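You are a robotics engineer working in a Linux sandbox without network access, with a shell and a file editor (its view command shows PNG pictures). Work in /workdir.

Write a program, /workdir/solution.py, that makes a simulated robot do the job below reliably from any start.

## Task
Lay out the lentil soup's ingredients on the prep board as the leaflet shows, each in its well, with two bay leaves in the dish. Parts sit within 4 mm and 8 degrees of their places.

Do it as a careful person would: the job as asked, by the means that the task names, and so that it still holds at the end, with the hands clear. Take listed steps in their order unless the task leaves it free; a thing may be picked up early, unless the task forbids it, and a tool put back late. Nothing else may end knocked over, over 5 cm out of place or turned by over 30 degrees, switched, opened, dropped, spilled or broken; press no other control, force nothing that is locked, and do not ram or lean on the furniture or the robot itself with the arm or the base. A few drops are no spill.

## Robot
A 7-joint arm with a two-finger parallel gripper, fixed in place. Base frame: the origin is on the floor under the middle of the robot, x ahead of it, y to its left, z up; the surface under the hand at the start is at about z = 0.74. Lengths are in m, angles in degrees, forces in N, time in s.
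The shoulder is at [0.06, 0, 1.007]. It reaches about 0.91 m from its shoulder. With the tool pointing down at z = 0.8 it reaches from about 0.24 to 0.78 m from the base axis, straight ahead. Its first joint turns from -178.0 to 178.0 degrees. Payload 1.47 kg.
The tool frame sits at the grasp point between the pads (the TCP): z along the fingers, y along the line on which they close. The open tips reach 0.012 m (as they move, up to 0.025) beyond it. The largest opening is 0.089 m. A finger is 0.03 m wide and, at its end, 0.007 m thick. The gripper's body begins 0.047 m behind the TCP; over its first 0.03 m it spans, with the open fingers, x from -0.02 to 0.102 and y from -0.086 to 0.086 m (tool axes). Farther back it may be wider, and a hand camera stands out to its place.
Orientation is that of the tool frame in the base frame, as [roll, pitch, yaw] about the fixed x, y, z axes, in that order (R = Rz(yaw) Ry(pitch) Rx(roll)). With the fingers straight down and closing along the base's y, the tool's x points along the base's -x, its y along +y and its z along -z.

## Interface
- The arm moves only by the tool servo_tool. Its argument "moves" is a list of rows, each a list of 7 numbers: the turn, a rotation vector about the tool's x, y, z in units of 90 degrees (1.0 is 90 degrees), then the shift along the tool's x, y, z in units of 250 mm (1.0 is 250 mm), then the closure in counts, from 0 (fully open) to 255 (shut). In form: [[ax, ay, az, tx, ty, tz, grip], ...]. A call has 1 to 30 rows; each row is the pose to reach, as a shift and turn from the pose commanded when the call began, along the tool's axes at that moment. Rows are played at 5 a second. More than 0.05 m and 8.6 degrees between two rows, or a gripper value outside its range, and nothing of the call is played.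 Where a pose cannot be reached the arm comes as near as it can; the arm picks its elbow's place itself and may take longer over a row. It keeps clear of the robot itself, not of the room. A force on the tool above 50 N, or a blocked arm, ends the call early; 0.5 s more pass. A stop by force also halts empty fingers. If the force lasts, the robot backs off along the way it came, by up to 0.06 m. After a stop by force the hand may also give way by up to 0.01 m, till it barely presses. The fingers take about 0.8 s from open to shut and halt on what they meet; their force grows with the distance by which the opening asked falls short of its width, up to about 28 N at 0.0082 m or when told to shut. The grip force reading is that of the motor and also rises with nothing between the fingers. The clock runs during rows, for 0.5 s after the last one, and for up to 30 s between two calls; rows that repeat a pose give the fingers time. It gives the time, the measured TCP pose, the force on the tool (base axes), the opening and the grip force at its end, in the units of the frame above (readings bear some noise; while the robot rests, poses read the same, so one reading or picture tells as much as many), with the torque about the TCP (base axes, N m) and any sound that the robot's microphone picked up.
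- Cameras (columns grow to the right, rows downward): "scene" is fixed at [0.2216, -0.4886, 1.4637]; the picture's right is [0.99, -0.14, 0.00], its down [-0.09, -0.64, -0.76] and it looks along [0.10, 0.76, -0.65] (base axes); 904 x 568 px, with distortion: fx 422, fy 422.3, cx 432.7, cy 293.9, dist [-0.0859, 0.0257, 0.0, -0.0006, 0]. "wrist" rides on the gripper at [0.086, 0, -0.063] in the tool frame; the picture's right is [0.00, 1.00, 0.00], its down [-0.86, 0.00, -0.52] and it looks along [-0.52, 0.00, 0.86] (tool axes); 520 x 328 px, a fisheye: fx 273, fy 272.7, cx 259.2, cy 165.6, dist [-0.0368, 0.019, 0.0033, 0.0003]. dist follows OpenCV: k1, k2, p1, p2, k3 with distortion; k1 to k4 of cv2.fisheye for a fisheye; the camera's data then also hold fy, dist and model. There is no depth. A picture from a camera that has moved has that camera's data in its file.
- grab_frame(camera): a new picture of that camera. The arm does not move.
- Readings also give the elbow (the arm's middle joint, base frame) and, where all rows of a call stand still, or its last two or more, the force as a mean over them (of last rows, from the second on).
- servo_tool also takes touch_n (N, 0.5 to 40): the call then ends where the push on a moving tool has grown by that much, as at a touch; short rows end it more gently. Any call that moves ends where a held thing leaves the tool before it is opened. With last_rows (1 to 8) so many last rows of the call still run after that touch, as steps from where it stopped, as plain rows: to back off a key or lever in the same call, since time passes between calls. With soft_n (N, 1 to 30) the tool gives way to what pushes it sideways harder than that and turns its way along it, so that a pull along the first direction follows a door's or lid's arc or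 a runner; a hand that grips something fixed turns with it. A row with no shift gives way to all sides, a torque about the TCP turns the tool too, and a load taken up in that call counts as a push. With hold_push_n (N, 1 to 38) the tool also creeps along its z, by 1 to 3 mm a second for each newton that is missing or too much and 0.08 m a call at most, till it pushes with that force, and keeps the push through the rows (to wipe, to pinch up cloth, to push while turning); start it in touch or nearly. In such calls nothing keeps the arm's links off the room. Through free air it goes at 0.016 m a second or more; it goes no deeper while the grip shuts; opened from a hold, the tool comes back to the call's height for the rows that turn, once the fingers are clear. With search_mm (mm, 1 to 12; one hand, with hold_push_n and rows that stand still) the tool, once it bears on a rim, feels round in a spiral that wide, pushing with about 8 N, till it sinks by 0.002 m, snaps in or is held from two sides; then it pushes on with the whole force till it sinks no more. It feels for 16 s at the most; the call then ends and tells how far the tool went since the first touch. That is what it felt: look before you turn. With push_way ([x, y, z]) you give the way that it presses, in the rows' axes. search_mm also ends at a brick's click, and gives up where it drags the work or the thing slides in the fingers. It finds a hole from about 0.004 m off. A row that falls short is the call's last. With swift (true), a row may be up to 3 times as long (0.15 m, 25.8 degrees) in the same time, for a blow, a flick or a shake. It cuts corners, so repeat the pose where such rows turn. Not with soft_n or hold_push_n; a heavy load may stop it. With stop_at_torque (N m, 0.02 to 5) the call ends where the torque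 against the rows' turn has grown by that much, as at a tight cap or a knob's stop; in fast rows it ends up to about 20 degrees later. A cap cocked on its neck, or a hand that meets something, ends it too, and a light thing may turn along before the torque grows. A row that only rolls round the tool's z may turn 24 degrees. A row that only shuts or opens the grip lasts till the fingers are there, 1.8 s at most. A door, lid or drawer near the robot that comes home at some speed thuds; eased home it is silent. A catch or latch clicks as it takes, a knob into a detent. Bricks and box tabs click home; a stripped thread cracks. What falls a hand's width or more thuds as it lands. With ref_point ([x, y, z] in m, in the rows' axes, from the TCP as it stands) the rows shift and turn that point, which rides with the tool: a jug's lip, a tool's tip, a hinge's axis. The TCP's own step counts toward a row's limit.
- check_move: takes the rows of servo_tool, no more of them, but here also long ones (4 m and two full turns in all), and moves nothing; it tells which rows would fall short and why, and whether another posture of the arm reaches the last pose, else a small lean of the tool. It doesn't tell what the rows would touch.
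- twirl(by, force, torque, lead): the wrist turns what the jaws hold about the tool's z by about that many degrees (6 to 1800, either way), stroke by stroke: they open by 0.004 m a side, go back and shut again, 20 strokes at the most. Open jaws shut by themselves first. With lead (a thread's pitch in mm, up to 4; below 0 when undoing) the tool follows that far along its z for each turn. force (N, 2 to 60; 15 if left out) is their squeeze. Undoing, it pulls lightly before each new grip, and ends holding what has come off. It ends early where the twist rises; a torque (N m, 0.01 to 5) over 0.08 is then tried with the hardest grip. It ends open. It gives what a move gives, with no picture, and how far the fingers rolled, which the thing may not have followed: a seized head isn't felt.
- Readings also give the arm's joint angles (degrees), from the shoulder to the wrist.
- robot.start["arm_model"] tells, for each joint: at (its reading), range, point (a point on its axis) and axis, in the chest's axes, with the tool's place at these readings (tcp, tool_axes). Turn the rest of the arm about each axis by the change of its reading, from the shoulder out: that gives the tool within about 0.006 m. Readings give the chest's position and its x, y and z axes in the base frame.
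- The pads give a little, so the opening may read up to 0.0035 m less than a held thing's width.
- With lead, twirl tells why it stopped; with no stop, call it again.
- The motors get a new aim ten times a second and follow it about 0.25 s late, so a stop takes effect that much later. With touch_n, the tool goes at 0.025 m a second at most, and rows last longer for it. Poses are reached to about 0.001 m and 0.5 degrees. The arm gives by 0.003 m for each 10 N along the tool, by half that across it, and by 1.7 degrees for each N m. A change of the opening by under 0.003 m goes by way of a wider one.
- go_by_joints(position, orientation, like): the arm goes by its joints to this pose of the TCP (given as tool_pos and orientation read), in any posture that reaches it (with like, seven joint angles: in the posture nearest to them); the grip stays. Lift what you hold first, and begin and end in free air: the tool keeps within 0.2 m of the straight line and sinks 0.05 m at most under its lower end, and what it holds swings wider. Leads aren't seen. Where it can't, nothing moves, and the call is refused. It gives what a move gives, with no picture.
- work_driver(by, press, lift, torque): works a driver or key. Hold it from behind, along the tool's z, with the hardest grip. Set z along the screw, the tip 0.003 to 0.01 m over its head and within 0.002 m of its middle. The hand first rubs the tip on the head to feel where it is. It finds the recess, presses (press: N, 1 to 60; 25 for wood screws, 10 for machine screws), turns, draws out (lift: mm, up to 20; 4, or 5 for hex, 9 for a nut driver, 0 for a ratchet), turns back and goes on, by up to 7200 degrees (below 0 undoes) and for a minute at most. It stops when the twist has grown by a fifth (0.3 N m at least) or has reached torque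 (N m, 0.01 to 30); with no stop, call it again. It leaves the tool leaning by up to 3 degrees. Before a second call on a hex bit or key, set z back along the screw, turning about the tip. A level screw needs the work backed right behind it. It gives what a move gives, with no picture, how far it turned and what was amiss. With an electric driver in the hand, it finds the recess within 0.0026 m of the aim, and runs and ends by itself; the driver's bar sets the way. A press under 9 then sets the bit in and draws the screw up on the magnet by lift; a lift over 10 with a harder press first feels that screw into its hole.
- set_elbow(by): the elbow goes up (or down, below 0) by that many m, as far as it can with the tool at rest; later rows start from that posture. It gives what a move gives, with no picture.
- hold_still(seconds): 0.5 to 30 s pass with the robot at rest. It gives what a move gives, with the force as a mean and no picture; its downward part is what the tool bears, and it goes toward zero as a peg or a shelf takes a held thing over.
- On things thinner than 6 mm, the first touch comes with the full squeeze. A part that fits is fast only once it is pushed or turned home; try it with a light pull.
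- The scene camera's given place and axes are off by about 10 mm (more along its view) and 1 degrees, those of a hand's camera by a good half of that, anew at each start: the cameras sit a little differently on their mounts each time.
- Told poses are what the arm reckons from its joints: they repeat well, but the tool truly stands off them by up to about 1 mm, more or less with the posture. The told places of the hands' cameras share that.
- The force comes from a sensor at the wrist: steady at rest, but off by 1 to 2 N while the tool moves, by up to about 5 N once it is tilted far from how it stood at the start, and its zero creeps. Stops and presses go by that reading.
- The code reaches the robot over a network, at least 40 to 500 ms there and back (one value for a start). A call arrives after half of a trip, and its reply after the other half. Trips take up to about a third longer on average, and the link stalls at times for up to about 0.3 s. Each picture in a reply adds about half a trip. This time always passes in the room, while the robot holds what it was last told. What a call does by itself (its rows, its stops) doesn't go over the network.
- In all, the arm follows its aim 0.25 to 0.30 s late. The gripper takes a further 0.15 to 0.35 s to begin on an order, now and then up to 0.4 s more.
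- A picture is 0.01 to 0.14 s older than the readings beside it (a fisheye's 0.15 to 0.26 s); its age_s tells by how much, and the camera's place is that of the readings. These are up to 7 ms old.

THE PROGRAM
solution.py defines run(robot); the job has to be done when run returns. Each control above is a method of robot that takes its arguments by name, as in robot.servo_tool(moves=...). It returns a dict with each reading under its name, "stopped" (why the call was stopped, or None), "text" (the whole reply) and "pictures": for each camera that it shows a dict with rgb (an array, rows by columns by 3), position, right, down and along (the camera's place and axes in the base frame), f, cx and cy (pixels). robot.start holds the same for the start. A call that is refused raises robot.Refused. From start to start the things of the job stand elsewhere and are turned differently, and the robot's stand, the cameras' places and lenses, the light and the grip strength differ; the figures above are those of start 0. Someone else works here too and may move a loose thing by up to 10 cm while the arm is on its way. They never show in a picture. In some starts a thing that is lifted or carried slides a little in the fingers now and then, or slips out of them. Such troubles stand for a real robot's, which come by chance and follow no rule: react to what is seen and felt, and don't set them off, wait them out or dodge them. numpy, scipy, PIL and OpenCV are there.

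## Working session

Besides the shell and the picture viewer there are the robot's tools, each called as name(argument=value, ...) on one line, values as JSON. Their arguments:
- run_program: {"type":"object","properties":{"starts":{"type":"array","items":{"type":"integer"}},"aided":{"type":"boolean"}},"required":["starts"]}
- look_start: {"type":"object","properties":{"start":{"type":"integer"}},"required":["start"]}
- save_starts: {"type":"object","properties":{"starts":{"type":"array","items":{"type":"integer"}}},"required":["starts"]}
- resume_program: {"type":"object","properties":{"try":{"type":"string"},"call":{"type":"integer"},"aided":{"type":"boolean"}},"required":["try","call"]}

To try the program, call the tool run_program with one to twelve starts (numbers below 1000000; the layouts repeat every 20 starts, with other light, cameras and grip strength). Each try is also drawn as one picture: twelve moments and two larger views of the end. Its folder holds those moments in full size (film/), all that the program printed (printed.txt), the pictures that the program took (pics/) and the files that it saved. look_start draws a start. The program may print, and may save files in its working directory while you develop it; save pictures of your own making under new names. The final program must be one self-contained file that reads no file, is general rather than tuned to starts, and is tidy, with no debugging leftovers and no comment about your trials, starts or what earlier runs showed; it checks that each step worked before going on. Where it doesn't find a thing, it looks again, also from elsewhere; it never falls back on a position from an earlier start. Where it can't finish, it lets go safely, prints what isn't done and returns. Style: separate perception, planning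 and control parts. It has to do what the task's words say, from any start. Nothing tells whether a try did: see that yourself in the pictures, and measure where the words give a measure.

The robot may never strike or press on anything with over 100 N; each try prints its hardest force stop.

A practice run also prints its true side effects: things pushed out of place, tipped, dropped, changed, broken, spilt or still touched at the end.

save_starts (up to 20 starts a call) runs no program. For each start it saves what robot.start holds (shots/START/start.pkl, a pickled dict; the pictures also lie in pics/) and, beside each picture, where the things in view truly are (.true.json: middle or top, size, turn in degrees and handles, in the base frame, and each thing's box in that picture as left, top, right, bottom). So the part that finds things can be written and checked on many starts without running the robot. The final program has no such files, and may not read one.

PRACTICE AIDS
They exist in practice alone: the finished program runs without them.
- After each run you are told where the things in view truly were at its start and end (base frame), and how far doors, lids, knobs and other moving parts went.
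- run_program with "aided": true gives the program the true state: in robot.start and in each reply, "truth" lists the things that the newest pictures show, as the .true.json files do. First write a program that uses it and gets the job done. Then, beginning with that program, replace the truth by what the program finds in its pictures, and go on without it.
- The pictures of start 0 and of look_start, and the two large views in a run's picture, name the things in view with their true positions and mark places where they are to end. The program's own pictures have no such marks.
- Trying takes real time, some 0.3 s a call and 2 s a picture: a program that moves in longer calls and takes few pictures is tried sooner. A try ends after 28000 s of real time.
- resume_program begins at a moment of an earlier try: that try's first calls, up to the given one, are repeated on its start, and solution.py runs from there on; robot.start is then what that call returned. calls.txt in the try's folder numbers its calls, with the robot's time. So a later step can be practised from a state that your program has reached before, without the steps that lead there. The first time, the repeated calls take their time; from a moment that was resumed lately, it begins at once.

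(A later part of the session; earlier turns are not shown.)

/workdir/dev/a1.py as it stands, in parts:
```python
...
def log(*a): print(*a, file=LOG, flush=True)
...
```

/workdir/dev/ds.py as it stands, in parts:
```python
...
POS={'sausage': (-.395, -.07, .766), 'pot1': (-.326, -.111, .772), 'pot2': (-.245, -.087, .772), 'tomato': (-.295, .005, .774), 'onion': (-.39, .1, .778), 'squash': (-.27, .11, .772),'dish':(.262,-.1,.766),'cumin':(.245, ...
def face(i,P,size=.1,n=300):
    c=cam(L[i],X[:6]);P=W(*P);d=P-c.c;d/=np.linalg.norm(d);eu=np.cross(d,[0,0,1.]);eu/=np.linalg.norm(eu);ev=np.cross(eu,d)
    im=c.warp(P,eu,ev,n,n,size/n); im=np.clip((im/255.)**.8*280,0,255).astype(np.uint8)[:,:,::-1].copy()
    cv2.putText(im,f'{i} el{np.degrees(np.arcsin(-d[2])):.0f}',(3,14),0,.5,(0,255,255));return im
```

```bash
cd /workdir; cat dev/a1.py; cat dev/cam.py dev/cal1.py dev/ds.py
```

```text
LOG = open('log.txt', 'w')
def log(*a): print(*a, file=LOG, flush=True)
def cnt(w): return float(np.clip(255 * (1 - w / 0.0888), 0, 255))
class Arm:
    def __init__(s, robot):
        s.r = robot; s.last = robot.start; s.g = 0; s.reach = Reach(robot.start)
    @property
    def tool(s): return tool_pose(s.last)
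    def call(s, poses, **kw):
        base = inverse(s.tool); rows = []
        for T in poses:
            d = base @ T; rows.append([*map(float, turn_vector(d[:3, :3]) / 90), *map(float, d[:3, 3] / .25), s.g])
        s.last = o = s.r.servo_tool(moves=rows, **kw)
        extra = [l for l in o['text'].split('\n') if l.split(':')[0] not in ('clock', 'tool_pos', 'orientation', 'wrist_force', 'torque', 'gripper_width', 'grip_force', 'joint angles', 'elbow', 'chest position', 'chest axes', "joints allow a turn about the tool's z of")]
        extra = [e for e in extra if not e.startswith('mean force') and 'as much as was asked' not in e]
        if extra: log('     !!', o['clock'], extra)
        return o['stopped']
    def go(s, T, step=.04, **kw):
        P = list(path_steps(s.tool, T, step, 7.5))
        while P:
            part, P = P[:22], P[22:]
            st = s.call(part, **kw)
            if st: return st
        if gap(s.tool, T)[0] > .003: log('     short', gap(s.tool, T))
    def grip(s, w):
        s.g = cnt(w); s.call([s.tool])
KINDS = {'lentil jar': (.056, .086, .06, .045), 'tin': (.04, .038, .024, .0145), 'salad tomato': (.052, .043, .0215, .0145), 'pearl onion': (.05, .052, .02, .0135), 'baby potato': (.043, .04, .02, .0135),
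         'sausage link': (.028, .028, .014, .0122), 'squash quarter': (.038, .04, .02, .011), 'herb dish': (.006, .029, 0, 0)}
def pinch(point, y, z, depth, w):
    return pose(point + z * (depth - tip_reach(w)), np.c_[np.cross(y, z), y, z])
def grips(name):
    w, h, hp, hmin = KINDS['tin' if name.endswith(' tin') else name]; out = []
    for a in (range(0, 360, 10) if name.split()[-1] in ('jar', 'tin', 'tomato', 'onion', 'dish') else (90, 270)):
        y = heading(a)
        if name == 'herb dish':
            z = turn(np.cross(y, EZ) * -18) @ -EZ; n = np.cross(z, np.cross(y, EZ)); n = unit(n) * np.sign(n @ y)
            out += [pinch(y * .0405 + EZ * .016, s * n, z, 0, w) for s in (1, -1)]; continue
        for lam in (range(-40, 41, 8) if name[:3] not in ('squ', 'sau') else [0]):
            z = turn(y * lam) @ -EZ; c, s = np.cos(np.radians(lam)), abs(np.sin(np.radians(lam)))
            out.append(pinch(EZ * hp + (EY * .002 if 'saus' in name else 0), y, z, (hp - hmin - .015 * s) / c, w))
    return np.array(out), w
def run(robot):
    import pickle
    a = Arm(robot); R = a.reach; world = {}; pics = []
    def upd(tr, tag=''):
        seen = {}
        for t in tr:
            n = t['name']; mates = [x for x in tr if x['name'] == n]
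            if n in ('baby potato', 'fresh bay leaf') and tag != 'init':
                ks = [n + '0', n + '1']
                if len(mates) == 2: k = ks[[x is t for x in mates].index(True)]
                else:
                    k = min(ks, key=lambda k: np.linalg.norm(np.subtract(world[k]['centre'], t['centre'])))
                    if np.linalg.norm(np.subtract(world[k]['centre'], t['centre'])) > .003 and cur[0] in ks: k = cur[0]
                if k != cur[0] and np.linalg.norm(np.subtract(world[k]['centre'], t['centre'])) > .003: log('  MOVED', a.last['clock'], tag, k, world[k]['centre'], world[k]['yaw'], '->', t['centre'], t['yaw'], t['tilt'])
                world[k] = t; continue
            same = [k for k in world if world[k]['name'] == t['name']]
            near = min(same, key=lambda k: np.linalg.norm(np.subtract(world[k]['centre'], t['centre'])), default=None)
            if near is None or (tag == 'init' and np.linalg.norm(np.subtract(world[near]['centre'], t['centre'])) > .005): near = t['name'] + str(len(same))
            elif near != cur[0] and (np.linalg.norm(np.subtract(world[near]['centre'], t['centre'])) > .003 or abs(wrap(t['yaw'] - world[near]['yaw'])) > 4): log('  MOVED', a.last['clock'], tag, near, world[near]['centre'], world[near]['yaw'], '->', t['centre'], t['yaw'], t['tilt'])
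            world[near] = t
    cur = [None]
    def look(tag, pic=True):
        if pic:
            f = robot.grab_frame(camera='wrist'); pics.append((tag, f['pictures']['wrist'], a.last['tool_pos'], a.last['orientation'], f['truth'], a.last['gripper_width'], cur[0]))
        old = world.get(cur[0])
        upd(f['truth'] if pic else a.last['truth'], tag)
        if cur[0]:
            t = world[cur[0]]
            log('   ', tag, a.last['clock'], 'w', a.last['gripper_width'], 'gf', a.last['grip_force'], 'obj', np.round(apply(inverse(B), t['centre']) * 1000, 1), round(wrap(t['yaw'] - byaw)), t['tilt'], 'inhand', np.round(apply(inverse(a.tool), t['centre']) * 1000, 1), '' if t is not old else 'UNSEEN')
    def P(k): t = world[k]; return pose([*t['centre'][:2], t['foot_top_z'][0] + (.002 if 'potato' in k else 0)], yaw=t['yaw'])
    def obstacles(skip):
        o = []
        for k, t in world.items():
            if k != skip and t['name'] not in ('slate board', 'recipe leaflet', 'prep board'):
                h = np.array(t['size'][:2]) / 2 if t['tilt'] < 30 else np.array([.012, .012]); o.append(Block(P(k), h, t['foot_top_z'][1], h.min()))
        o.append(Block(B @ pose([.39, -.115, 0]), (.042, .022), .778))
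        o.append(Slope(apply(B, [0, .185, -.032]), B[:3, :3] @ np.array([0, -.866, .5]), 1.01))
        return o
    upd(robot.start['truth'], 'init')
    b = world['prep board0']; byaw = b['yaw']; B = pose([*b['centre'][:2], .772], yaw=byaw)
    def view(u, v, d, spin):
        Rr = hand_rotation(byaw + spin, 31, byaw + spin); return pose(apply(B, [u, v, d]) - Rr @ np.array([.086, 0, -.063]), Rr)
    T = view(0, 0, .28, 90)
    a.last = robot.go_by_joints(position=list(T[:3, 3]), orientation=list(Rotation.from_matrix(T[:3, :3]).as_euler('xyz', degrees=True)), like=list(R.posture(T)))
    look('init')
    for v in ((-.05, 0, .27, 180), (-.32, 0, .25, 90), (.05, 0, .27, 0), (.31, 0, .26, 90)):
        a.go(view(*v)); look('init')
    def travel(T, pts, obs, margin):
        here = a.tool
        for z in np.arange(min(here[2, 3], T[2, 3]), 1.1, .005):
            A, C = shifted(here, EZ * max(0, z - here[2, 3])), shifted(T, EZ * max(0, z - T[2, 3]))
            if clearance(blend(A, C, np.linspace(0, 1, 30)), pts, obs).min() > margin: break
        for Q in (A, C, T):
            if gap(a.tool, Q)[0] > .002 or gap(a.tool, Q)[1] > 1:
                st = a.go(Q)
                if st: return st
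    jobs = [('lentil jar0', -135, 82), ('coriander tin0', 100, 82), ('cumin tin0', 25, 82), ('oregano tin0', -50, 82), ('salad tomato0', -62, 0), ('pearl onion0', -135, 0), ('baby potato0', 8, 6), ('baby potato1', 78, 16),
            ('squash quarter0', 27, -82), ('sausage link0', -100, -82), ('herb dish0', 127, -70), ('fresh bay leaf0', 127, -59), ('fresh bay leaf1', 127, -81)]
    floor = [Block(B, (.18, .125), .772), Block(B, (1, 1), .752)]
    for k, u, v in jobs:
      cur[0] = k; name = k[:-1]
      for attempt in range(3):
        log(k, 'attempt', attempt)
        if world[k]['tilt'] > 20 and 'leaf' not in k or 'leaf' in k and world[k]['tilt'] < 60: log('  fallen'); break
        goal = B @ pose([u * MM, v * MM, -.012]); ok = False
        for rep in range(3):
            start = P(k); obs = obstacles(k)
            if 'leaf' in k:
                w = .002; c = np.array(world[k]['centre']); Rr = hand_rotation(byaw + 90, 10, byaw + 60)
                pick = pose(c + EZ * .012 + B[:3, 0] * .001 - Rr[:, 2] * tip_reach(0), Rr)
                up = Rr.T @ EZ; up[1] = 0; up = unit(up)
                Rp = hand_rotation(byaw + 90, 45, byaw + 180) @ turn(EY * -np.degrees(np.arctan2(-up[0], -up[2])))
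                place = pose(apply(goal, [-.024, 0, .006]) - Rp @ (-up * .042 + EZ * tip_reach(0)), Rp); break
            G, w = grips(name); picks = start @ G; pts = hand_points(w + .02)
            cl = clearance(picks, pts, obs); c1 = R.strain(picks) + R.strain(picks + np.outer([0, 0, .05, 0], [0, 0, 0, 1])) + np.maximum(.015 - cl, 0) / .003 + np.where(cl < .003, np.inf, 0)
            yaws = np.arange(-180, 180, 10) if len(G) > 30 else [0]
            pl = np.array([goal @ pose(yaw=y) @ G for y in yaws]); c = c1[None] + R.strain(pl) + np.abs(yaws)[:, None] / 90
            idx = np.argsort(c, axis=None)[:1500]; idx = idx[np.isfinite(c.ravel()[idx])]
            if not len(idx): log('  no grip'); break
            pl = pl.reshape(-1, 4, 4)[idx]; cl2 = clearance(pl, hand_points(w + .01), obs); c = c.ravel()[idx] + np.maximum(.015 - cl2, 0) / .003 + np.where(cl2 < .003, 1e3, 0)
            j = np.argmin(c); gi = idx[j] % len(G); pick, place = picks[gi], pl[j]
            log('  plan cost %.1f clear %.3f %.3f lean %.0f roll %.0f %.0f yaw %d spare %.3f' % (c[j], cl[gi], cl2[j], angle_between(pick[:3, 2], -EZ), wrist_roll(pick), wrist_roll(place), yaws[idx[j] // len(G)], R.spare(pick)))
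            a.g = cnt(w + .02)
            travel(shifted(pick, EZ * (.045 if 'jar' not in k else .06)), pts, obstacles(None) + floor, .015); look('hover')
            if gap(P(k), start)[0] < .002: break
        if 'leaf' in k:
            a.g = cnt(.022); travel(shifted(pick, EZ * .04), hand_points(.022), obstacles(None) + floor, .015); look('hover')
        a.go(pick, step=.015); look('down', False)
        a.grip({'sal': .0483, 'squ': .0352, 'sau': .0252, 'pea': .046, 'bab': .0385}.get(k[:3], 0))
        look('shut', False)
        t = world[k]; hh = np.array(t['size']) / 2 if 'leaf' not in k else np.array([.008, .011, .03])
        held = apply(inverse(a.tool), apply(pose(t['centre'], yaw=t['yaw']), np.array([[x, y, z] for x in (-1, 0, 1) for y in (-1, 0, 1) for z in (-1, 1)]) * hh))
        over = shifted(place, EZ * (.022 if 'leaf' not in k else .035))
        st = a.go(shifted(a.tool, EZ * .035)); look('lift', False)
        if not st: st = travel(over, np.vstack([hand_points(w), held]), obs + floor, .009)
        look('over')
        if st or (a.last['gripper_width'] < w - .012):
            log('  LOST', st); a.go(shifted(a.tool, EZ * .06)); a.grip(.08); a.r.hold_still(seconds=2); look('lost'); f = robot.grab_frame(camera='scene'); upd(f['truth']); look('lost2', False); continue
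        a.go(shifted(place, EZ * (.015 if 'leaf' not in k else .01)), step=.01); st = a.go(shifted(place, -EZ * .002 * ('leaf' not in k)), touch_n=3); log('    short by', round((a.tool[2, 3] - place[2, 3]) * 1000, 1), a.last['wrist_force']); look('touch', False)
        a.grip(w + .01 if 'leaf' not in k else .008)
        look('open', False)
        if 'leaf' in k or 'dish' in k: a.go(shifted(a.tool, -a.tool[:3, 2] * .025), step=.005)
        a.go(shifted(a.tool, EZ * .06)); look('left'); break
      pickle.dump(pics, open('log.pkl', 'wb'))
    cur[0] = None; a.g = 0; a.go(view(0, 0, .25, 90)); look('end')
    for t in pics[-1][4]: log('END', t['name'], np.round(apply(inverse(B), t['centre']) * 1000, 1), round(wrap(t['yaw'] - byaw)), t['tilt'])
    pickle.dump(pics, open('log.pkl', 'wb'))
import numpy as np, cv2
class Cam:
    def __init__(s,p):
        s.rgb=p.get('rgb'); s.c=np.array(p['position'],float); s.R=np.array([p['right'],p['down'],p['along']],float)
        u,_,vt=np.linalg.svd(s.R); s.R=u@vt
        s.f=np.array([p['f'],p.get('fy',p['f'])]); s.pp=np.array([p['cx'],p['cy']]); s.k=np.array(p['dist'],float); s.fish=p['model']=='fisheye'
    def project(s,P):
        P=np.asarray(P,float); q=(P-s.c)@s.R.T
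        if s.fish:
            r=np.hypot(q[...,0],q[...,1]); th=np.arctan2(r,q[...,2]); t2=th*th
            d=th*(1+t2*(s.k[0]+t2*(s.k[1]+t2*(s.k[2]+t2*s.k[3]))))
            xy=q[...,:2]*(d/np.maximum(r,1e-12))[...,None]
        else:
            x=q[...,0]/q[...,2];y=q[...,1]/q[...,2];r2=x*x+y*y;k1,k2,p1,p2,k3=s.k
            m=1+r2*(k1+r2*(k2+r2*k3))
            xy=np.stack([x*m+2*p1*x*y+p2*(r2+2*x*x),y*m+p1*(r2+2*y*y)+2*p2*x*y],-1)
        return xy*s.f+s.pp
    def rays(s,uv):
        uv=np.asarray(uv,float); xy=(uv-s.pp)/s.f
        if s.fish:
            d=np.linalg.norm(xy,axis=-1); th=d.copy()
            for _ in range(8):
                t2=th*th; th=d/(1+t2*(s.k[0]+t2*(s.k[1]+t2*(s.k[2]+t2*s.k[3]))))
            q=np.concatenate([xy*(np.sin(th)/np.maximum(d,1e-12))[...,None],np.cos(th)[...,None]],-1)
        else:
            K=np.eye(3); n=cv2.undistortPoints(xy.reshape(-1,1,2),K,s.k).reshape(xy.shape)
            q=np.concatenate([n,np.ones(n.shape[:-1]+(1,))],-1); q/=np.linalg.norm(q,axis=-1,keepdims=True)
        return q@s.R
    def onz(s,uv,z):
        r=s.rays(uv); return s.c+r*((z-s.c[2])/r[...,2])[...,None]
    def warp(s,o,eu,ev,w,h,res,interp=cv2.INTER_CUBIC):
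        u=(np.arange(w)-(w-1)/2)*res; v=-(np.arange(h)-(h-1)/2)*res
        P=np.asarray(o)+u[None,:,None]*np.asarray(eu)+v[:,None,None]*np.asarray(ev)
        m=s.project(P).astype(np.float32)
        return cv2.remap(s.rgb,m[...,0],m[...,1],interp)
def tri(cams,uvs):
    A=np.zeros((3,3));b=np.zeros(3)
    for c,uv in zip(cams,uvs):
        r=c.rays(uv);M=np.eye(3)-np.outer(r,r);A+=M;b+=M@c.c
    return np.linalg.solve(A,b)
from base import *; from cam import *
from scipy.optimize import least_squares
from scipy.ndimage import map_coordinates, gaussian_filter
import sys
L=pickle.load(open('../runs/005_start16/log.pkl','rb'))
# wells: u, v, r / rect half sizes
G=np.array([-.135,.08,.030, -.05,.08,.022, .025,.08,.022, .10,.08,.022,  -.135,0,.023, -.062,0,.029, .008,.005,.027, .078,.015,.027, .127,-.07,.043,
   -.10,-.082,.07,.019, .027,-.082,.045,.026, .18,.125])
def outline(G):
    P=[];N=[];I=[]
    for i in range(9):
        u,v,r=G[3*i:3*i+3];t=np.linspace(0,2*np.pi,40,endpoint=False);n=np.c_[np.cos(t),np.sin(t)]
        P.append([u,v]+r*n);N.append(-n);I+= [i]*40
    for j,(u,v,a,b,s) in enumerate([(*G[27:31],-1),(*G[31:35],-1),(0,0,*G[35:37],1)]):
        for n in ([1,0],[-1,0],[0,1],[0,-1]):
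            k=30 if j==2 else 12
            t=np.linspace(-.88,.88,k);n=np.array(n,float)
            P.append([u,v]+(n+t[:,None]*n[::-1])*[a,b]);N.append(np.tile(n*s,(k,1)));I+=[9+j]*k
    P=np.vstack(P);N=np.vstack(N)
    return np.c_[P,0*P[:,0]],np.c_[N,0*P[:,0]],np.array(I)
def cam(l,h):
    c=Cam(l[1]); c.c=c.c+h[3:6]@c.R; c.R=rv(h[:3])@c.R
    if len(h)>6: c.f=c.f*(1+h[6]); c.pp=c.pp+h[7:9]
    return c
def world(P,b): return P@rz(b[3]).T+b[:3]
if __name__=='__main__':
  x=np.r_[np.zeros(6),.528,.222,.772,-45,G]
  views=L[:10]
  for it,rng in enumerate([10,7,4,3,2.5,2.5]):
    obs=[]
    for l in views:
        c=cam(l,x[:6]);P,N,I=outline(x[10:]);W=world(P,x[6:10]);Nw=N@rz(x[9]).T
        uv=c.project(W);T=np.cross(Nw,[0,0,1]);t=c.project(W+1e-4*T)-uv;t/=np.linalg.norm(t,axis=1)[:,None]
        n=np.c_[-t[:,1],t[:,0]];n*=np.sign(np.sum(n*(c.project(W+1e-4*Nw)-uv),1))[:,None]
        g=c.rgb[:,:,0].astype(float)
        s=np.arange(-rng-1,rng+1.01,.25);q=uv[:,None]+s[None,:,None]*n[:,None]
        pr=map_coordinates(g,[q[...,1],q[...,0]],order=1,cval=0)
        d=-gaussian_filter(pr,(0,2.5),order=(0,1))
        k=d[:,4:-4].argmax(1)+4;r=np.arange(len(k));a,b,cc=d[r,k-1],d[r,k],d[r,k+1]
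        off=s[k]+.25*.5*(a-cc)/np.minimum(a-2*b+cc,-1e-9)
        ok=(pr.min(1)>35)&(b>1.0)&(k>4)&(k<len(s)-5)
        obs.append((ok,uv+off[:,None]*n,n))
    def res(x):
        P,N,I=outline(x[10:]);W=world(P,x[6:10])
        return np.concatenate([np.sum((cam(l,x[:6]).project(W[ok])-q[ok])*n[ok],1) for l,(ok,q,n) in zip(views,obs)])
    r=least_squares(res,x,loss='cauchy',f_scale=max(.3,rng/6),x_scale='jac');x=r.x
    print(it,len(r.fun),np.median(abs(r.fun)),np.round(x[:10],4))
  print(np.round(x[10:37].reshape(9,3)*1000,1),np.round(x[37:]*1000,1))
  np.save('cal16.npy',x)
  RB=rz(x[9]); im=cam(L[0],x[:6]).warp(x[6:9],RB[:,0],RB[:,1],1000,700,.0004)[:,:,::-1].copy()
  P,N,I=outline(x[10:])
  for p in P: cv2.circle(im,(int(round(p[0]/.0004+499.5)),int(round(-p[1]/.0004+349.5))),1,(255,0,0),-1)
  cv2.imwrite('../v/a.png',im)
  k=0
  for ok,q,n in obs: print(ok.sum(),np.round(np.median(abs(r.fun[k:k+ok.sum()])),2),end='; '); k+=ok.sum()
from base import *; from cam import *; from cal1 import cam
L=pickle.load(open('../runs/005_start16/log.pkl','rb'))
X=np.load('cal16.npy')
def W(u,v,z): return np.array([X[6],X[7],X[8]-.772])+rz(X[9])@np.array([u,v,z])
POS={'sausage': (-.395, -.07, .766), 'pot1': (-.326, -.111, .772), 'pot2': (-.245, -.087, .772), 'tomato': (-.295, .005, .774), 'onion': (-.39, .1, .778), 'squash': (-.27, .11, .772),'dish':(.262,-.1,.766),'cumin':(.245,.015,.771),'jar':(.255,.11,.795),'green':(.395,.03,.771),'yellow':(.345,.115,.771)}
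def face(i,P,size=.1,n=300):
    c=cam(L[i],X[:6]);P=W(*P);d=P-c.c;d/=np.linalg.norm(d);eu=np.cross(d,[0,0,1.]);eu/=np.linalg.norm(eu);ev=np.cross(eu,d)
    im=c.warp(P,eu,ev,n,n,size/n); im=np.clip((im/255.)**.8*280,0,255).astype(np.uint8)[:,:,::-1].copy()
    cv2.putText(im,f'{i} el{np.degrees(np.arcsin(-d[2])):.0f}',(3,14),0,.5,(0,255,255));return im
```

```bash
cd /workdir/runs; for s in 106 113; do echo == $s; grep -n -A22 "salad tomato0 attempt 0" 010_start$s/log.txt | cut -c1-220; done; for s in 109 113 119; do echo == $s; grep -n -A6 "coriander tin0 attempt 0" 010_start$s/log.txt | cut -c1-200; done; grep -H MOVED 010*/log.txt 009*/log.txt | cut -c1-220
```

```text
== 106
46:salad tomato0 attempt 0
47-  plan cost 0.0 clear 0.025 0.018 lean 0 roll 72 96 yaw 0 spare 0.216
48-    hover 111.0 w 0.0725 gf 0.1 obj [-294.9    4.9    2. ] 0 0 inhand [ 0.1  0.3 59.4] 
49-    down 112.8 w 0.0725 gf 0.0 obj [-294.9    4.9    2. ] 0 0 inhand [-0.4 -0.4 15. ] 
50-     !! 115.3 ['stopped in row 1: the held thing left the tool; the commanded pose is now the measured one']
51-    shut 115.3 w 0.0499 gf 4.0 obj [-294.9    4.9    2. ] 0 0 inhand [ 0.  -0.2 15.2] 
52-     !! 117.3 ['stopped in row 1: the held thing left the tool; the commanded pose is now the measured one']
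53-    lift 117.3 w 0.0481 gf 0.0 obj [-293.4    3.5    2. ] -2 0 inhand [-1.3 -1.1 50. ] 
54-    over 117.3 w 0.0481 gf 0.0 obj [-293.4    3.5    2. ] -2 0 inhand [-1.3 -1.1 50. ] 
55-  LOST stopped in row 1: the held thing left the tool; the commanded pose is now the measured one
56-    lost 120.5 w 0.08 gf 0.0 obj [-293.4    3.5    2. ] -2 0 inhand [ -1.8  -1.2 110.1] 
57-    lost2 120.5 w 0.08 gf 0.0 obj [-293.4    3.5    2. ] -2 0 inhand [ -1.8  -1.2 110.1] 
58-salad tomato0 attempt 1
59-  plan cost 0.0 clear 0.030 0.018 lean 0 roll -30 -4 yaw 0 spare 0.218
60-    hover 129.0 w 0.0719 gf 0.1 obj [-293.4    3.5    2. ] -2 0 inhand [ 0.3  0.1 59.7] 
61-    down 130.8 w 0.0719 gf 0.1 obj [-293.4    3.5    2. ] -2 0 inhand [-0.1  0.4 14.6] 
62-    shut 132.2 w 0.0496 gf 3.4 obj [-293.4    3.5    2. ] -2 0 inhand [-0.4 -0.1 14.8] 
63-    lift 133.2 w 0.0496 gf 3.3 obj [-293.4    3.5   36. ] -2 0 inhand [ 0.2 -0.2 15.7] 
64-    over 135.2 w 0.0496 gf 3.4 obj [-62.2   0.   33. ] 0 1 inhand [-0.   0.4 14.8] 
65-    short by -0.4 [0.2, -0.2, 0.7]
66-    touch 138.3 w 0.0496 gf 3.6 obj [-61.5  -0.7   9. ] 0 0 inhand [-0.9  0.2 15.4] 
67-    open 140.0 w 0.0623 gf 0.2 obj [-61.5  -0.7  10. ] 0 0 inhand [-0.9  0.2 14.4] 
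68-    left 141.3 w 0.0623 gf 0.0 obj [-61.5  -0.7  10. ] 0 0 inhand [-0.3  0.6 74.8] 
== 113
48:salad tomato0 attempt 0
49-  plan cost 0.0 clear 0.034 0.024 lean 0 roll -8 16 yaw 0 spare 0.216
50-    hover 115.7 w 0.0725 gf 0.0 obj [-294.9    4.9    2. ] 0 0 inhand [-0.5  0.5 59.3] 
51-    down 117.6 w 0.0725 gf 0.0 obj [-294.9    4.9    2. ] 0 0 inhand [-0.8  0.6 14.7] 
52-    shut 119.0 w 0.0499 gf 2.7 obj [-294.9    4.9    2. ] 0 0 inhand [-0.7  0.2 14.9] 
53-     !! 120.8 ['stopped in row 1: the held thing left the tool; the commanded pose is now the measured one']
54-    lift 120.8 w 0.0497 gf 1.0 obj [-296.3    6.4    2. ] 0 0 inhand [ 0.5 -1.1 50.1] 
55-    over 120.8 w 0.0497 gf 1.0 obj [-296.3    6.4    2. ] 0 0 inhand [ 0.5 -1.1 50.1] 
56-  LOST stopped in row 1: the held thing left the tool; the commanded pose is now the measured one
57-    lost 123.9 w 0.0805 gf 0.0 obj [-296.3    6.4    2. ] 0 0 inhand [  0.8  -0.7 109.8] 
58-    lost2 123.9 w 0.0805 gf 0.0 obj [-296.3    6.4    2. ] 0 0 inhand [  0.8  -0.7 109.8] 
59-salad tomato0 attempt 1
60-  plan cost 0.0 clear 0.025 0.018 lean 0 roll 72 96 yaw 0 spare 0.215
61-    hover 132.0 w 0.0725 gf 0.0 obj [-296.3    6.4    2. ] 0 0 inhand [ 0.3 -0.1 60. ] 
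62-    down 134.0 w 0.0725 gf 0.0 obj [-296.3    6.4    2. ] 0 0 inhand [ 0.5  0.1 14. ] 
63-    shut 136.3 w 0.0497 gf 2.5 obj [-296.3    6.4    2. ] 1 0 inhand [-0.4  0.1 14.5] 
64-    lift 137.5 w 0.0497 gf 2.6 obj [-296.3    6.4   36. ] 1 0 inhand [ 0.1  0.  15.4] 
65-    over 141.7 w 0.0497 gf 1.7 obj [-61.5  -0.7  32. ] 1 0 inhand [-0.7 -0.4 14.8] 
66-    short by -0.7 [-0.2, 0.0, -0.3]
67-    touch 144.9 w 0.0497 gf 2.9 obj [-60.8   0.   10. ] 1 0 inhand [-0.8  0.  14.1] 
68-    open 146.3 w 0.0623 gf 0.1 obj [-60.8   0.   10. ] 1 0 inhand [-0.8  0.  14.1] 
69-    left 147.6 w 0.0623 gf 0.1 obj [-60.8   0.   10. ] 1 0 inhand [-0.4  0.8 74.8] 
70-pearl onion0 attempt 0
== 109
13:coriander tin0 attempt 0
14-  plan cost 3.3 clear 0.021 0.085 lean 24 roll 1 -13 yaw 0 spare 0.031
15-    hover 51.8 w 0.0595 gf 0.0 obj [267.3 106.1  -1. ] -2 0 inhand [-72.6 -53.   43.3] 
16-  plan cost 1.2 clear 0.037 0.079 lean 16 roll 35 28 yaw 0 spare 0.042
17-    hover 56.4 w 0.0595 gf 0.0 obj [267.3 106.1  -1. ] -2 0 inhand [-14.1  -1.2  66.2] 
18-    down 58.8 w 0.0595 gf 0.0 obj [267.3 106.1  -1. ] -2 0 inhand [-1.2 -0.1 23. ] 
19-    shut 61.2 w 0.0401 gf 28.2 obj [267.3 106.1  -1. ] -2 0 inhand [-1.1  0.5 23.1] 
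== 113
13:coriander tin0 attempt 0
14-  plan cost 3.3 clear 0.021 0.085 lean 24 roll 1 -13 yaw 0 spare 0.031
15-    hover 41.8 w 0.0596 gf 0.1 obj [294.9  99.7  -1. ] 4 0 inhand [-60.7 -27.7  49.6] 
16-  plan cost 1.2 clear 0.018 0.085 lean 16 roll 13 -3 yaw 0 spare 0.042
17-    hover 45.0 w 0.0596 gf 0.1 obj [294.9  99.7  -1. ] 4 0 inhand [-13.1  -1.3  65.1] 
18-    down 46.9 w 0.0596 gf 0.0 obj [294.9  99.7  -1. ] 4 0 inhand [-2.1  0.4 23.8] 
19-    shut 49.1 w 0.0396 gf 21.3 obj [294.9  99.7  -1. ] 4 0 inhand [-1.8  0.5 23. ] 
== 119
12:coriander tin0 attempt 0
13-  plan cost 3.3 clear 0.021 0.085 lean 24 roll 1 -13 yaw 0 spare 0.031
14-    hover 40.0 w 0.0603 gf 0.1 obj [289.2  91.2  -1. ] 3 0 inhand [-69.  -28.3  43.7] 
15-  plan cost 1.2 clear 0.022 0.078 lean 16 roll 32 17 yaw 0 spare 0.042
16-    hover 43.1 w 0.0603 gf 0.0 obj [268.   82.7  -1. ] 3 0 inhand [-25.  -20.3  63.2] 
17-  plan cost 0.6 clear 0.014 0.079 lean 8 roll -9 -23 yaw 0 spare 0.038
18-    hover 46.7 w 0.0603 gf 0.1 obj [268.   82.7  -1. ] 3 0 inhand [-6.4 -0.3 65.7] 
```

```bash
cd /workdir/dev; cat > look1.py <<'E'
import pickle,sys,numpy as np,cv2
L=pickle.load(open(f'../runs/{sys.argv[1]}/log.pkl','rb'))
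print([(i,l[0],l[6]) for i,l in enumerate(L)])
idx=list(map(int,sys.argv[2:]))
ims=[L[i][1]['rgb'][:,:,::-1] for i in idx]
while len(ims)%3: ims.append(ims[0]*0)
cv2.imwrite('../v/a.png',np.vstack([np.hstack(ims[i:i+3]) for i in range(0,len(ims),3)]))
E
python look1.py 010_start104 0 1 2 3 4 5 6 7 8
```

```text
[(0, 'init', None), (1, 'init', None), (2, 'init', None), (3, 'init', None), (4, 'init', None), (5, 'hover', 'lentil jar0'), (6, 'over', 'lentil jar0'), (7, 'left', 'lentil jar0'), (8, 'hover', 'coriander tin0'), (9, 'over', 'coriander tin0'), (10, 'left', 'coriander tin0'), (11, 'hover', 'cumin tin0'), (12, 'over', 'cumin tin0'), (13, 'left', 'cumin tin0'), (14, 'hover', 'oregano tin0'), (15, 'over', 'oregano tin0'), (16, 'left', 'oregano tin0'), (17, 'hover', 'salad tomato0'), (18, 'over', 'salad tomato0'), (19, 'left', 'salad tomato0'), (20, 'hover', 'pearl onion0'), (21, 'over', 'pearl onion0'), (22, 'left', 'pearl onion0'), (23, 'hover', 'baby potato0'), (24, 'over', 'baby potato0'), (25, 'left', 'baby potato0'), (26, 'hover', 'baby potato1'), (27, 'over', 'baby potato1'), (28, 'left', 'baby potato1'), (29, 'hover', 'squash quarter0'), (30, 'over', 'squash quarter0'), (31, 'left', 'squash quarter0'), (32, 'hover', 'sausage link0'), (33, 'over', 'sausage link0'), (34, 'left', 'sausage link0'), (35, 'hover', 'herb dish0'), (36, 'over', 'herb dish0'), (37, 'left', 'herb dish0'), (38, 'hover', 'fresh bay leaf0'), (39, 'over', 'fresh bay leaf0'), (40, 'left', 'fresh bay leaf0'), (41, 'hover', 'fresh bay leaf1'), (42, 'over', 'fresh bay leaf1'), (43, 'left', 'fresh bay leaf1'), (44, 'end', None)]
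```

View /workdir/v/a.png

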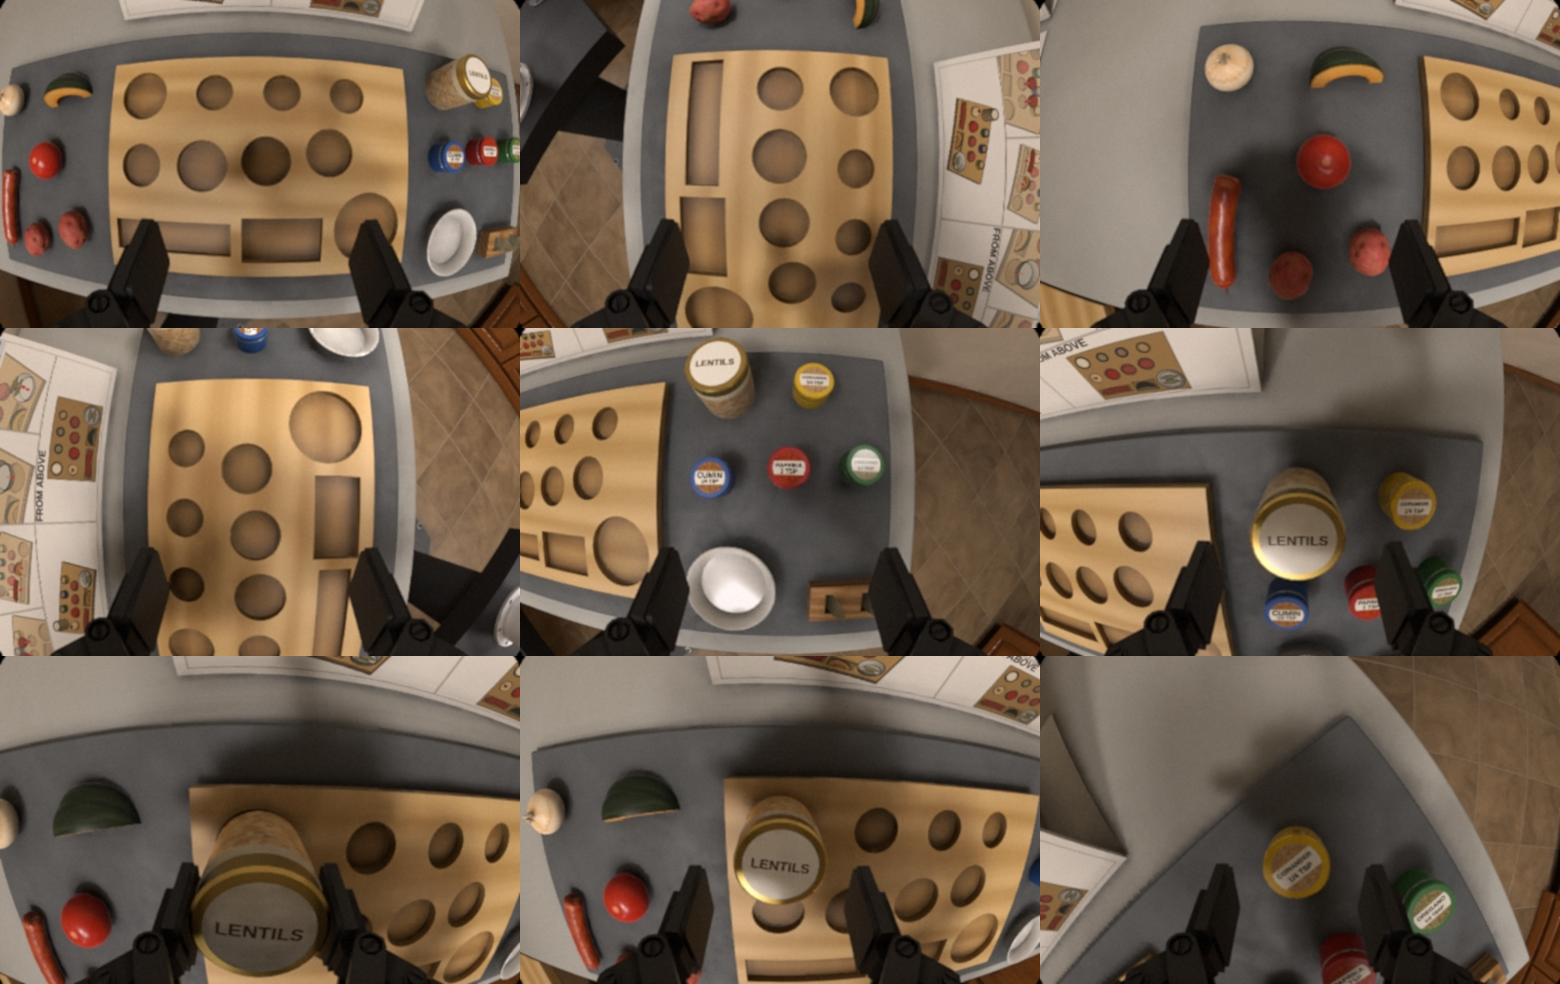

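View /workdir/start0/pics/000_scene.png

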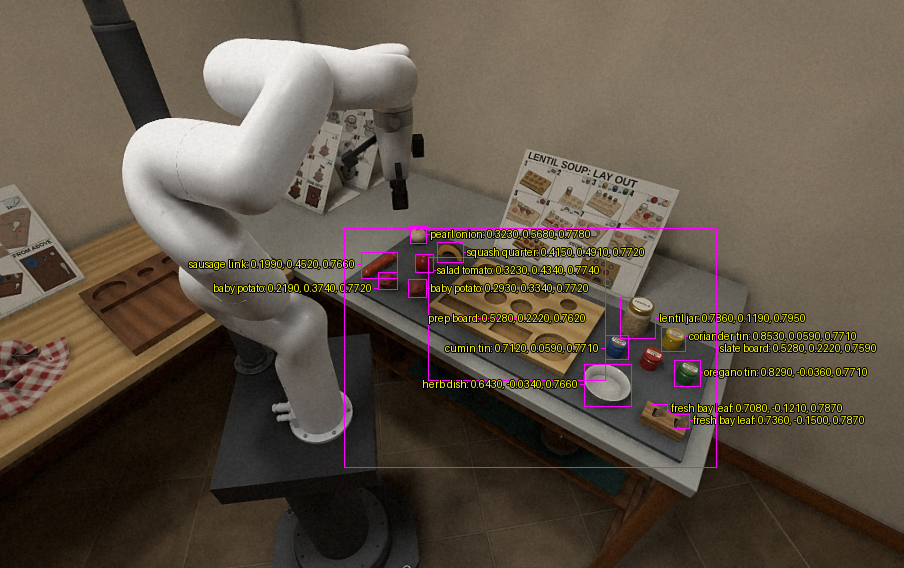

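```bash
cd /workdir/dev; cat slides.py; python slides.py 010 | cut -c1-200; python slides.py 009 | cut -c1-200;  grep -n -A14 "salad tomato0 attempt 0" ../runs/009_start1/log.txt | cut -c1-200;  grep -n -A14 "squash quarter0 attempt 0" ../runs/010_start119/log.txt | cut -c1-200
```

```text
import re,glob,sys,numpy as np
for f in sorted(glob.glob(f'/workdir/runs/{sys.argv[1]}_*/log.txt')):
    out=[];cur=None;ref=None;n=0
    for l in open(f):
        if 'attempt' in l: cur=l.split()[0]+l.split()[1][:3];n=0
        if 'plan' in l:
            n+=1
            if n>1: out.append(cur+' REPLAN')
        if re.search('MOVED|LOST|!!|fallen|no grip',l): out.append(cur and cur+' '+l.strip()[:130])
        m=re.match(r'\s+(\w+) [\d.]+ w .*\] (-?\d+) (\d+) inhand \[(.*)\]',l)
        if m:
            v=np.array(m[4].split(),float)
            if m[1]=='shut': ref=v;t0=int(m[3])
            if m[1] in('lift','over') and (np.linalg.norm(v-ref)>2.2 or abs(int(m[3])-t0)>2 and 'fresh' not in cur): out.append(f'{cur}:{m[1]} {np.round(v-ref,1)} tilt{m[3]}')
            if m[1]=='left' and int(m[3])>5: out.append(f'{cur}:left tilt{m[3]}')
    print(f.split('/')[3],out)
010_start104 ['lentiljar:over [-0.8 -0.7  2.7] tilt0']
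010_start106 ["saladtom !! 115.3 ['stopped in row 1: the held thing left the tool; the commanded pose is now the measured one']", "saladtom !! 117.3 ['stopped in row 1: the held thing left the tool; t
010_start108 ['sausagelin:left tilt11']
010_start109 ['coriandertin REPLAN', 'freshbay:over [-0.4  1.   4.9] tilt42']
010_start111 []
010_start112 ['sausagelin:left tilt11']
010_start113 ['coriandertin REPLAN', "saladtom !! 120.8 ['stopped in row 1: the held thing left the tool; the commanded pose is now the measured one']", 'saladtom:lift [ 1.2 -1.3 35.2] tilt0', 'saladt
010_start114 []
010_start115 ['lentiljar:over [-2.8 -0.2  8.4] tilt4', 'oreganotin:over [-1.1  0.3  3.6] tilt0', 'sausagelin:left tilt11']
010_start117 []
010_start118 []
010_start119 ['coriandertin REPLAN', 'coriandertin REPLAN', 'oreganotin:left tilt25', "squashqua !! 194.5 ['stopped in row 9: the held thing left the tool; the commanded pose is now the measured one']
009_start1 ["saladtom !! 136.1 ['stopped in row 1: the held thing left the tool; the commanded pose is now the measured one']", 'saladtom:lift [ 1.7 -0.1 -4. ] tilt1', 'saladtom:over [ 2.  -2.3 -3. ] 
009_start10 ["saladtom !! 131.2 ['stopped in row 1: the held thing left the tool; the commanded pose is now the measured one']", 'saladtom:lift [-0.7  1.2  2.5] tilt0', 'saladtom LOST stopped in row 1
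009_start2 []
009_start3 ['cumintin:over [-0.5  1.3  3.9] tilt0', "saladtom !! 108.1 ['stopped in row 2: the held thing left the tool; the commanded pose is now the measured one']", 'sausagelin:left tilt11']
009_start5 []
009_start7 ["saladtom !! 114.4 ['stopped in row 2: the held thing left the tool; the commanded pose is now the measured one']", "saladtom !! 116.5 ['stopped in row 2: the held thing left the tool; the
45:salad tomato0 attempt 0
46-  plan cost 0.0 clear 0.025 0.017 lean 0 roll 72 96 yaw 0 spare 0.216
47-    hover 126.3 w 0.0724 gf 0.2 obj [-294.9    4.9    2. ] 0 0 inhand [-1.2  0.5 59.7] 
48-    down 128.4 w 0.0724 gf 0.1 obj [-294.9    4.9    2. ] 0 0 inhand [-0.1 -0.2 15.2] 
49-    squeeze 0.0505 0.0507 1.3
50-    squeeze 0.0492 0.05 2.0
51-    squeeze 0.048 0.0473 23.9
52-    shut 135.0 w 0.0473 gf 23.9 obj [-294.9    4.9    2. ] 0 0 inhand [ 0.  -0.3 15.7] 
53-     !! 136.1 ['stopped in row 1: the held thing left the tool; the commanded pose is now the measured one']
54-    lift 136.1 w 0.049 gf 2.1 obj [-295.6    7.1    7. ] 2 1 inhand [ 1.7 -0.4 11.7] 
55-    over 136.1 w 0.049 gf 2.1 obj [-296.3    4.9    6. ] 3 1 inhand [ 2.  -2.6 12.7] 
56-  LOST stopped in row 1: the held thing left the tool; the commanded pose is now the measured one
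57-    lost 139.8 w 0.0802 gf 0.1 obj [-289.9   39.6    5. ] -5 69 inhand [ 1.5 34.8 72.5] 
58-    lost2 139.8 w 0.0802 gf 0.1 obj [-289.9   39.6    5. ] -5 69 inhand [ 1.5 34.8 72.5] 
59-salad tomato0 attempt 1
94:squash quarter0 attempt 0
95-  plan cost 0.2 clear 0.041 0.019 lean 0 roll 93 118 yaw 0 spare 0.118
96-    hover 186.8 w 0.0579 gf 0.1 obj [-270.1  110.3    0. ] 8 0 inhand [-0.2 -0.1 60.1] 
97-    down 188.4 w 0.0579 gf 0.0 obj [-270.1  110.3    0. ] 8 0 inhand [-0.   0.2 15.2] 
98-    shut 189.7 w 0.0375 gf 5.4 obj [-269.4  109.6    0. ] 8 0 inhand [-0.9 -0.2 14.9] 
99-    lift 190.7 w 0.0375 gf 5.3 obj [-269.4  109.6   35. ] 8 0 inhand [-0.7 -0.  14.9] 
100-     !! 194.5 ['stopped in row 9: the held thing left the tool; the commanded pose is now the measured one']
101-    over 194.5 w 0.0348 gf 0.1 obj [-24.  -19.8  19. ] -4 98 inhand [ 11.8  34.6 100.5] 
102-  LOST stopped in row 9: the held thing left the tool; the commanded pose is now the measured one
103-     short (np.float64(0.004648655719667789), np.float64(0.7004477419036053))
104-    lost 197.4 w 0.0801 gf 0.1 obj [-24.  -19.8  19. ] -4 98 inhand [  7.   32.  160.9] 
105-    lost2 197.4 w 0.0801 gf 0.1 obj [-24.  -19.8  19. ] -4 98 inhand [  7.   32.  160.9] 
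106-squash quarter0 attempt 1
107-  fallen
108-sausage link0 attempt 0
```

```bash
cd /workdir/dev; cat > look2.py <<'E'
from ds import *
import sys
ims=[]
for k,i0,n in (('sausage',10,5),('pot1',15,5),('pot2',20,5),('tomato',25,5),('onion',30,5),('squash',35,5)):
    ims.append(np.hstack([face(i,POS[k],.15 if k=='sausage' else .11 if k=='squash' else .08,240) for i in range(i0,i0+n)]))
cv2.imwrite('../v/a.png',np.vstack(ims))
ims=[]
POS['leaf']=(.39,-.115,.787)
for k,i0,s in (('dish',40,.12),('leaf',44,.12),('cumin',48,.08),('jar',52,.13),('green',56,.08)):
    ims.append(np.hstack([face(i,POS[k],s,280) for i in range(i0,i0+4)]))
cv2.imwrite('../v/b.png',np.vstack(ims))
E
python look2.py; python - <<'E'
import pickle
L=pickle.load(open('/workdir/runs/010_start104/log.pkl','rb'))
print({k:v for k,v in L[0][1].items() if k!='rgb'})
for t in L[-1][4]: print(t)
E
```

```text
{'position': array([0.5288, 0.2222, 1.0521]), 'right': array([ 0.7073, -0.707 , -0.001 ]), 'down': array([-0.7069, -0.7073,  0.0047]), 'along': array([-0.004 , -0.0026, -1.    ]), 'f': 273.0, 'cx': 259.2, 'cy': 165.6, 'fy': 272.7, 'dist': array([-0.0368,  0.019 ,  0.0033,  0.0003]), 'model': 'fisheye', 'age_s': 0.19}
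{'name': 'prep board', 'centre': [0.528, 0.222, 0.762], 'size': [0.36, 0.25, 0.02], 'yaw': -45.0, 'tilt': 0, 'foot_top_z': [0.752, 0.772]}
{'name': 'sausage link', 'centre': [0.399, 0.235, 0.774], 'size': [0.122, 0.033, 0.028], 'yaw': -44.0, 'tilt': 0, 'foot_top_z': [0.76, 0.789]}
{'name': 'squash quarter', 'centre': [0.489, 0.144, 0.78], 'size': [0.082, 0.042, 0.04], 'yaw': -45.0, 'tilt': 0, 'foot_top_z': [0.76, 0.8]}
{'name': 'baby potato', 'centre': [0.538, 0.22, 0.78], 'size': [0.051, 0.043, 0.04], 'yaw': -45.0, 'tilt': 5, 'foot_top_z': [0.758, 0.802]}
{'name': 'baby potato', 'centre': [0.595, 0.179, 0.78], 'size': [0.051, 0.043, 0.04], 'yaw': -45.0, 'tilt': 5, 'foot_top_z': [0.758, 0.802]}
{'name': 'pearl onion', 'centre': [0.432, 0.317, 0.786], 'size': [0.05, 0.05, 0.052], 'yaw': -45.0, 'tilt': 0, 'foot_top_z': [0.76, 0.812]}
{'name': 'salad tomato', 'centre': [0.485, 0.265, 0.782], 'size': [0.052, 0.052, 0.043], 'yaw': -45.0, 'tilt': 0, 'foot_top_z': [0.76, 0.803]}
{'name': 'lentil jar', 'centre': [0.491, 0.376, 0.803], 'size': [0.056, 0.056, 0.086], 'yaw': -52.0, 'tilt': 0, 'foot_top_z': [0.76, 0.845]}
{'name': 'oregano tin', 'centre': [0.551, 0.316, 0.779], 'size': [0.04, 0.04, 0.038], 'yaw': -85.0, 'tilt': 0, 'foot_top_z': [0.76, 0.798]}
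{'name': 'cumin tin', 'centre': [0.604, 0.263, 0.779], 'size': [0.04, 0.04, 0.038], 'yaw': -45.0, 'tilt': 0, 'foot_top_z': [0.76, 0.798]}
{'name': 'coriander tin', 'centre': [0.657, 0.209, 0.779], 'size': [0.04, 0.04, 0.038], 'yaw': -45.0, 'tilt': 0, 'foot_top_z': [0.76, 0.798]}
{'name': 'herb dish', 'centre': [0.568, 0.083, 0.774], 'size': [0.094, 0.094, 0.029], 'yaw': -44.0, 'tilt': 0, 'foot_top_z': [0.76, 0.789]}
{'name': 'fresh bay leaf', 'centre': [0.575, 0.089, 0.766], 'size': [0.06, 0.021, 0.003], 'yaw': -49.0, 'tilt': 3, 'foot_top_z': [0.763, 0.768]}
{'name': 'fresh bay leaf', 'centre': [0.559, 0.074, 0.766], 'size': [0.06, 0.021, 0.003], 'yaw': -48.0, 'tilt': 3, 'foot_top_z': [0.763, 0.768]}
{'name': 'slate board', 'centre': [0.528, 0.222, 0.759], 'size': [0.88, 0.34, 0.038], 'yaw': -45.0, 'tilt': 0, 'foot_top_z': [0.74, 0.778]}
{'name': 'recipe leaflet', 'centre': [0.753, 0.425, 0.873], 'size': [0.42, 0.193, 0.265], 'yaw': -46.0, 'tilt': 0, 'foot_top_z': [0.74, 1.005]}
```

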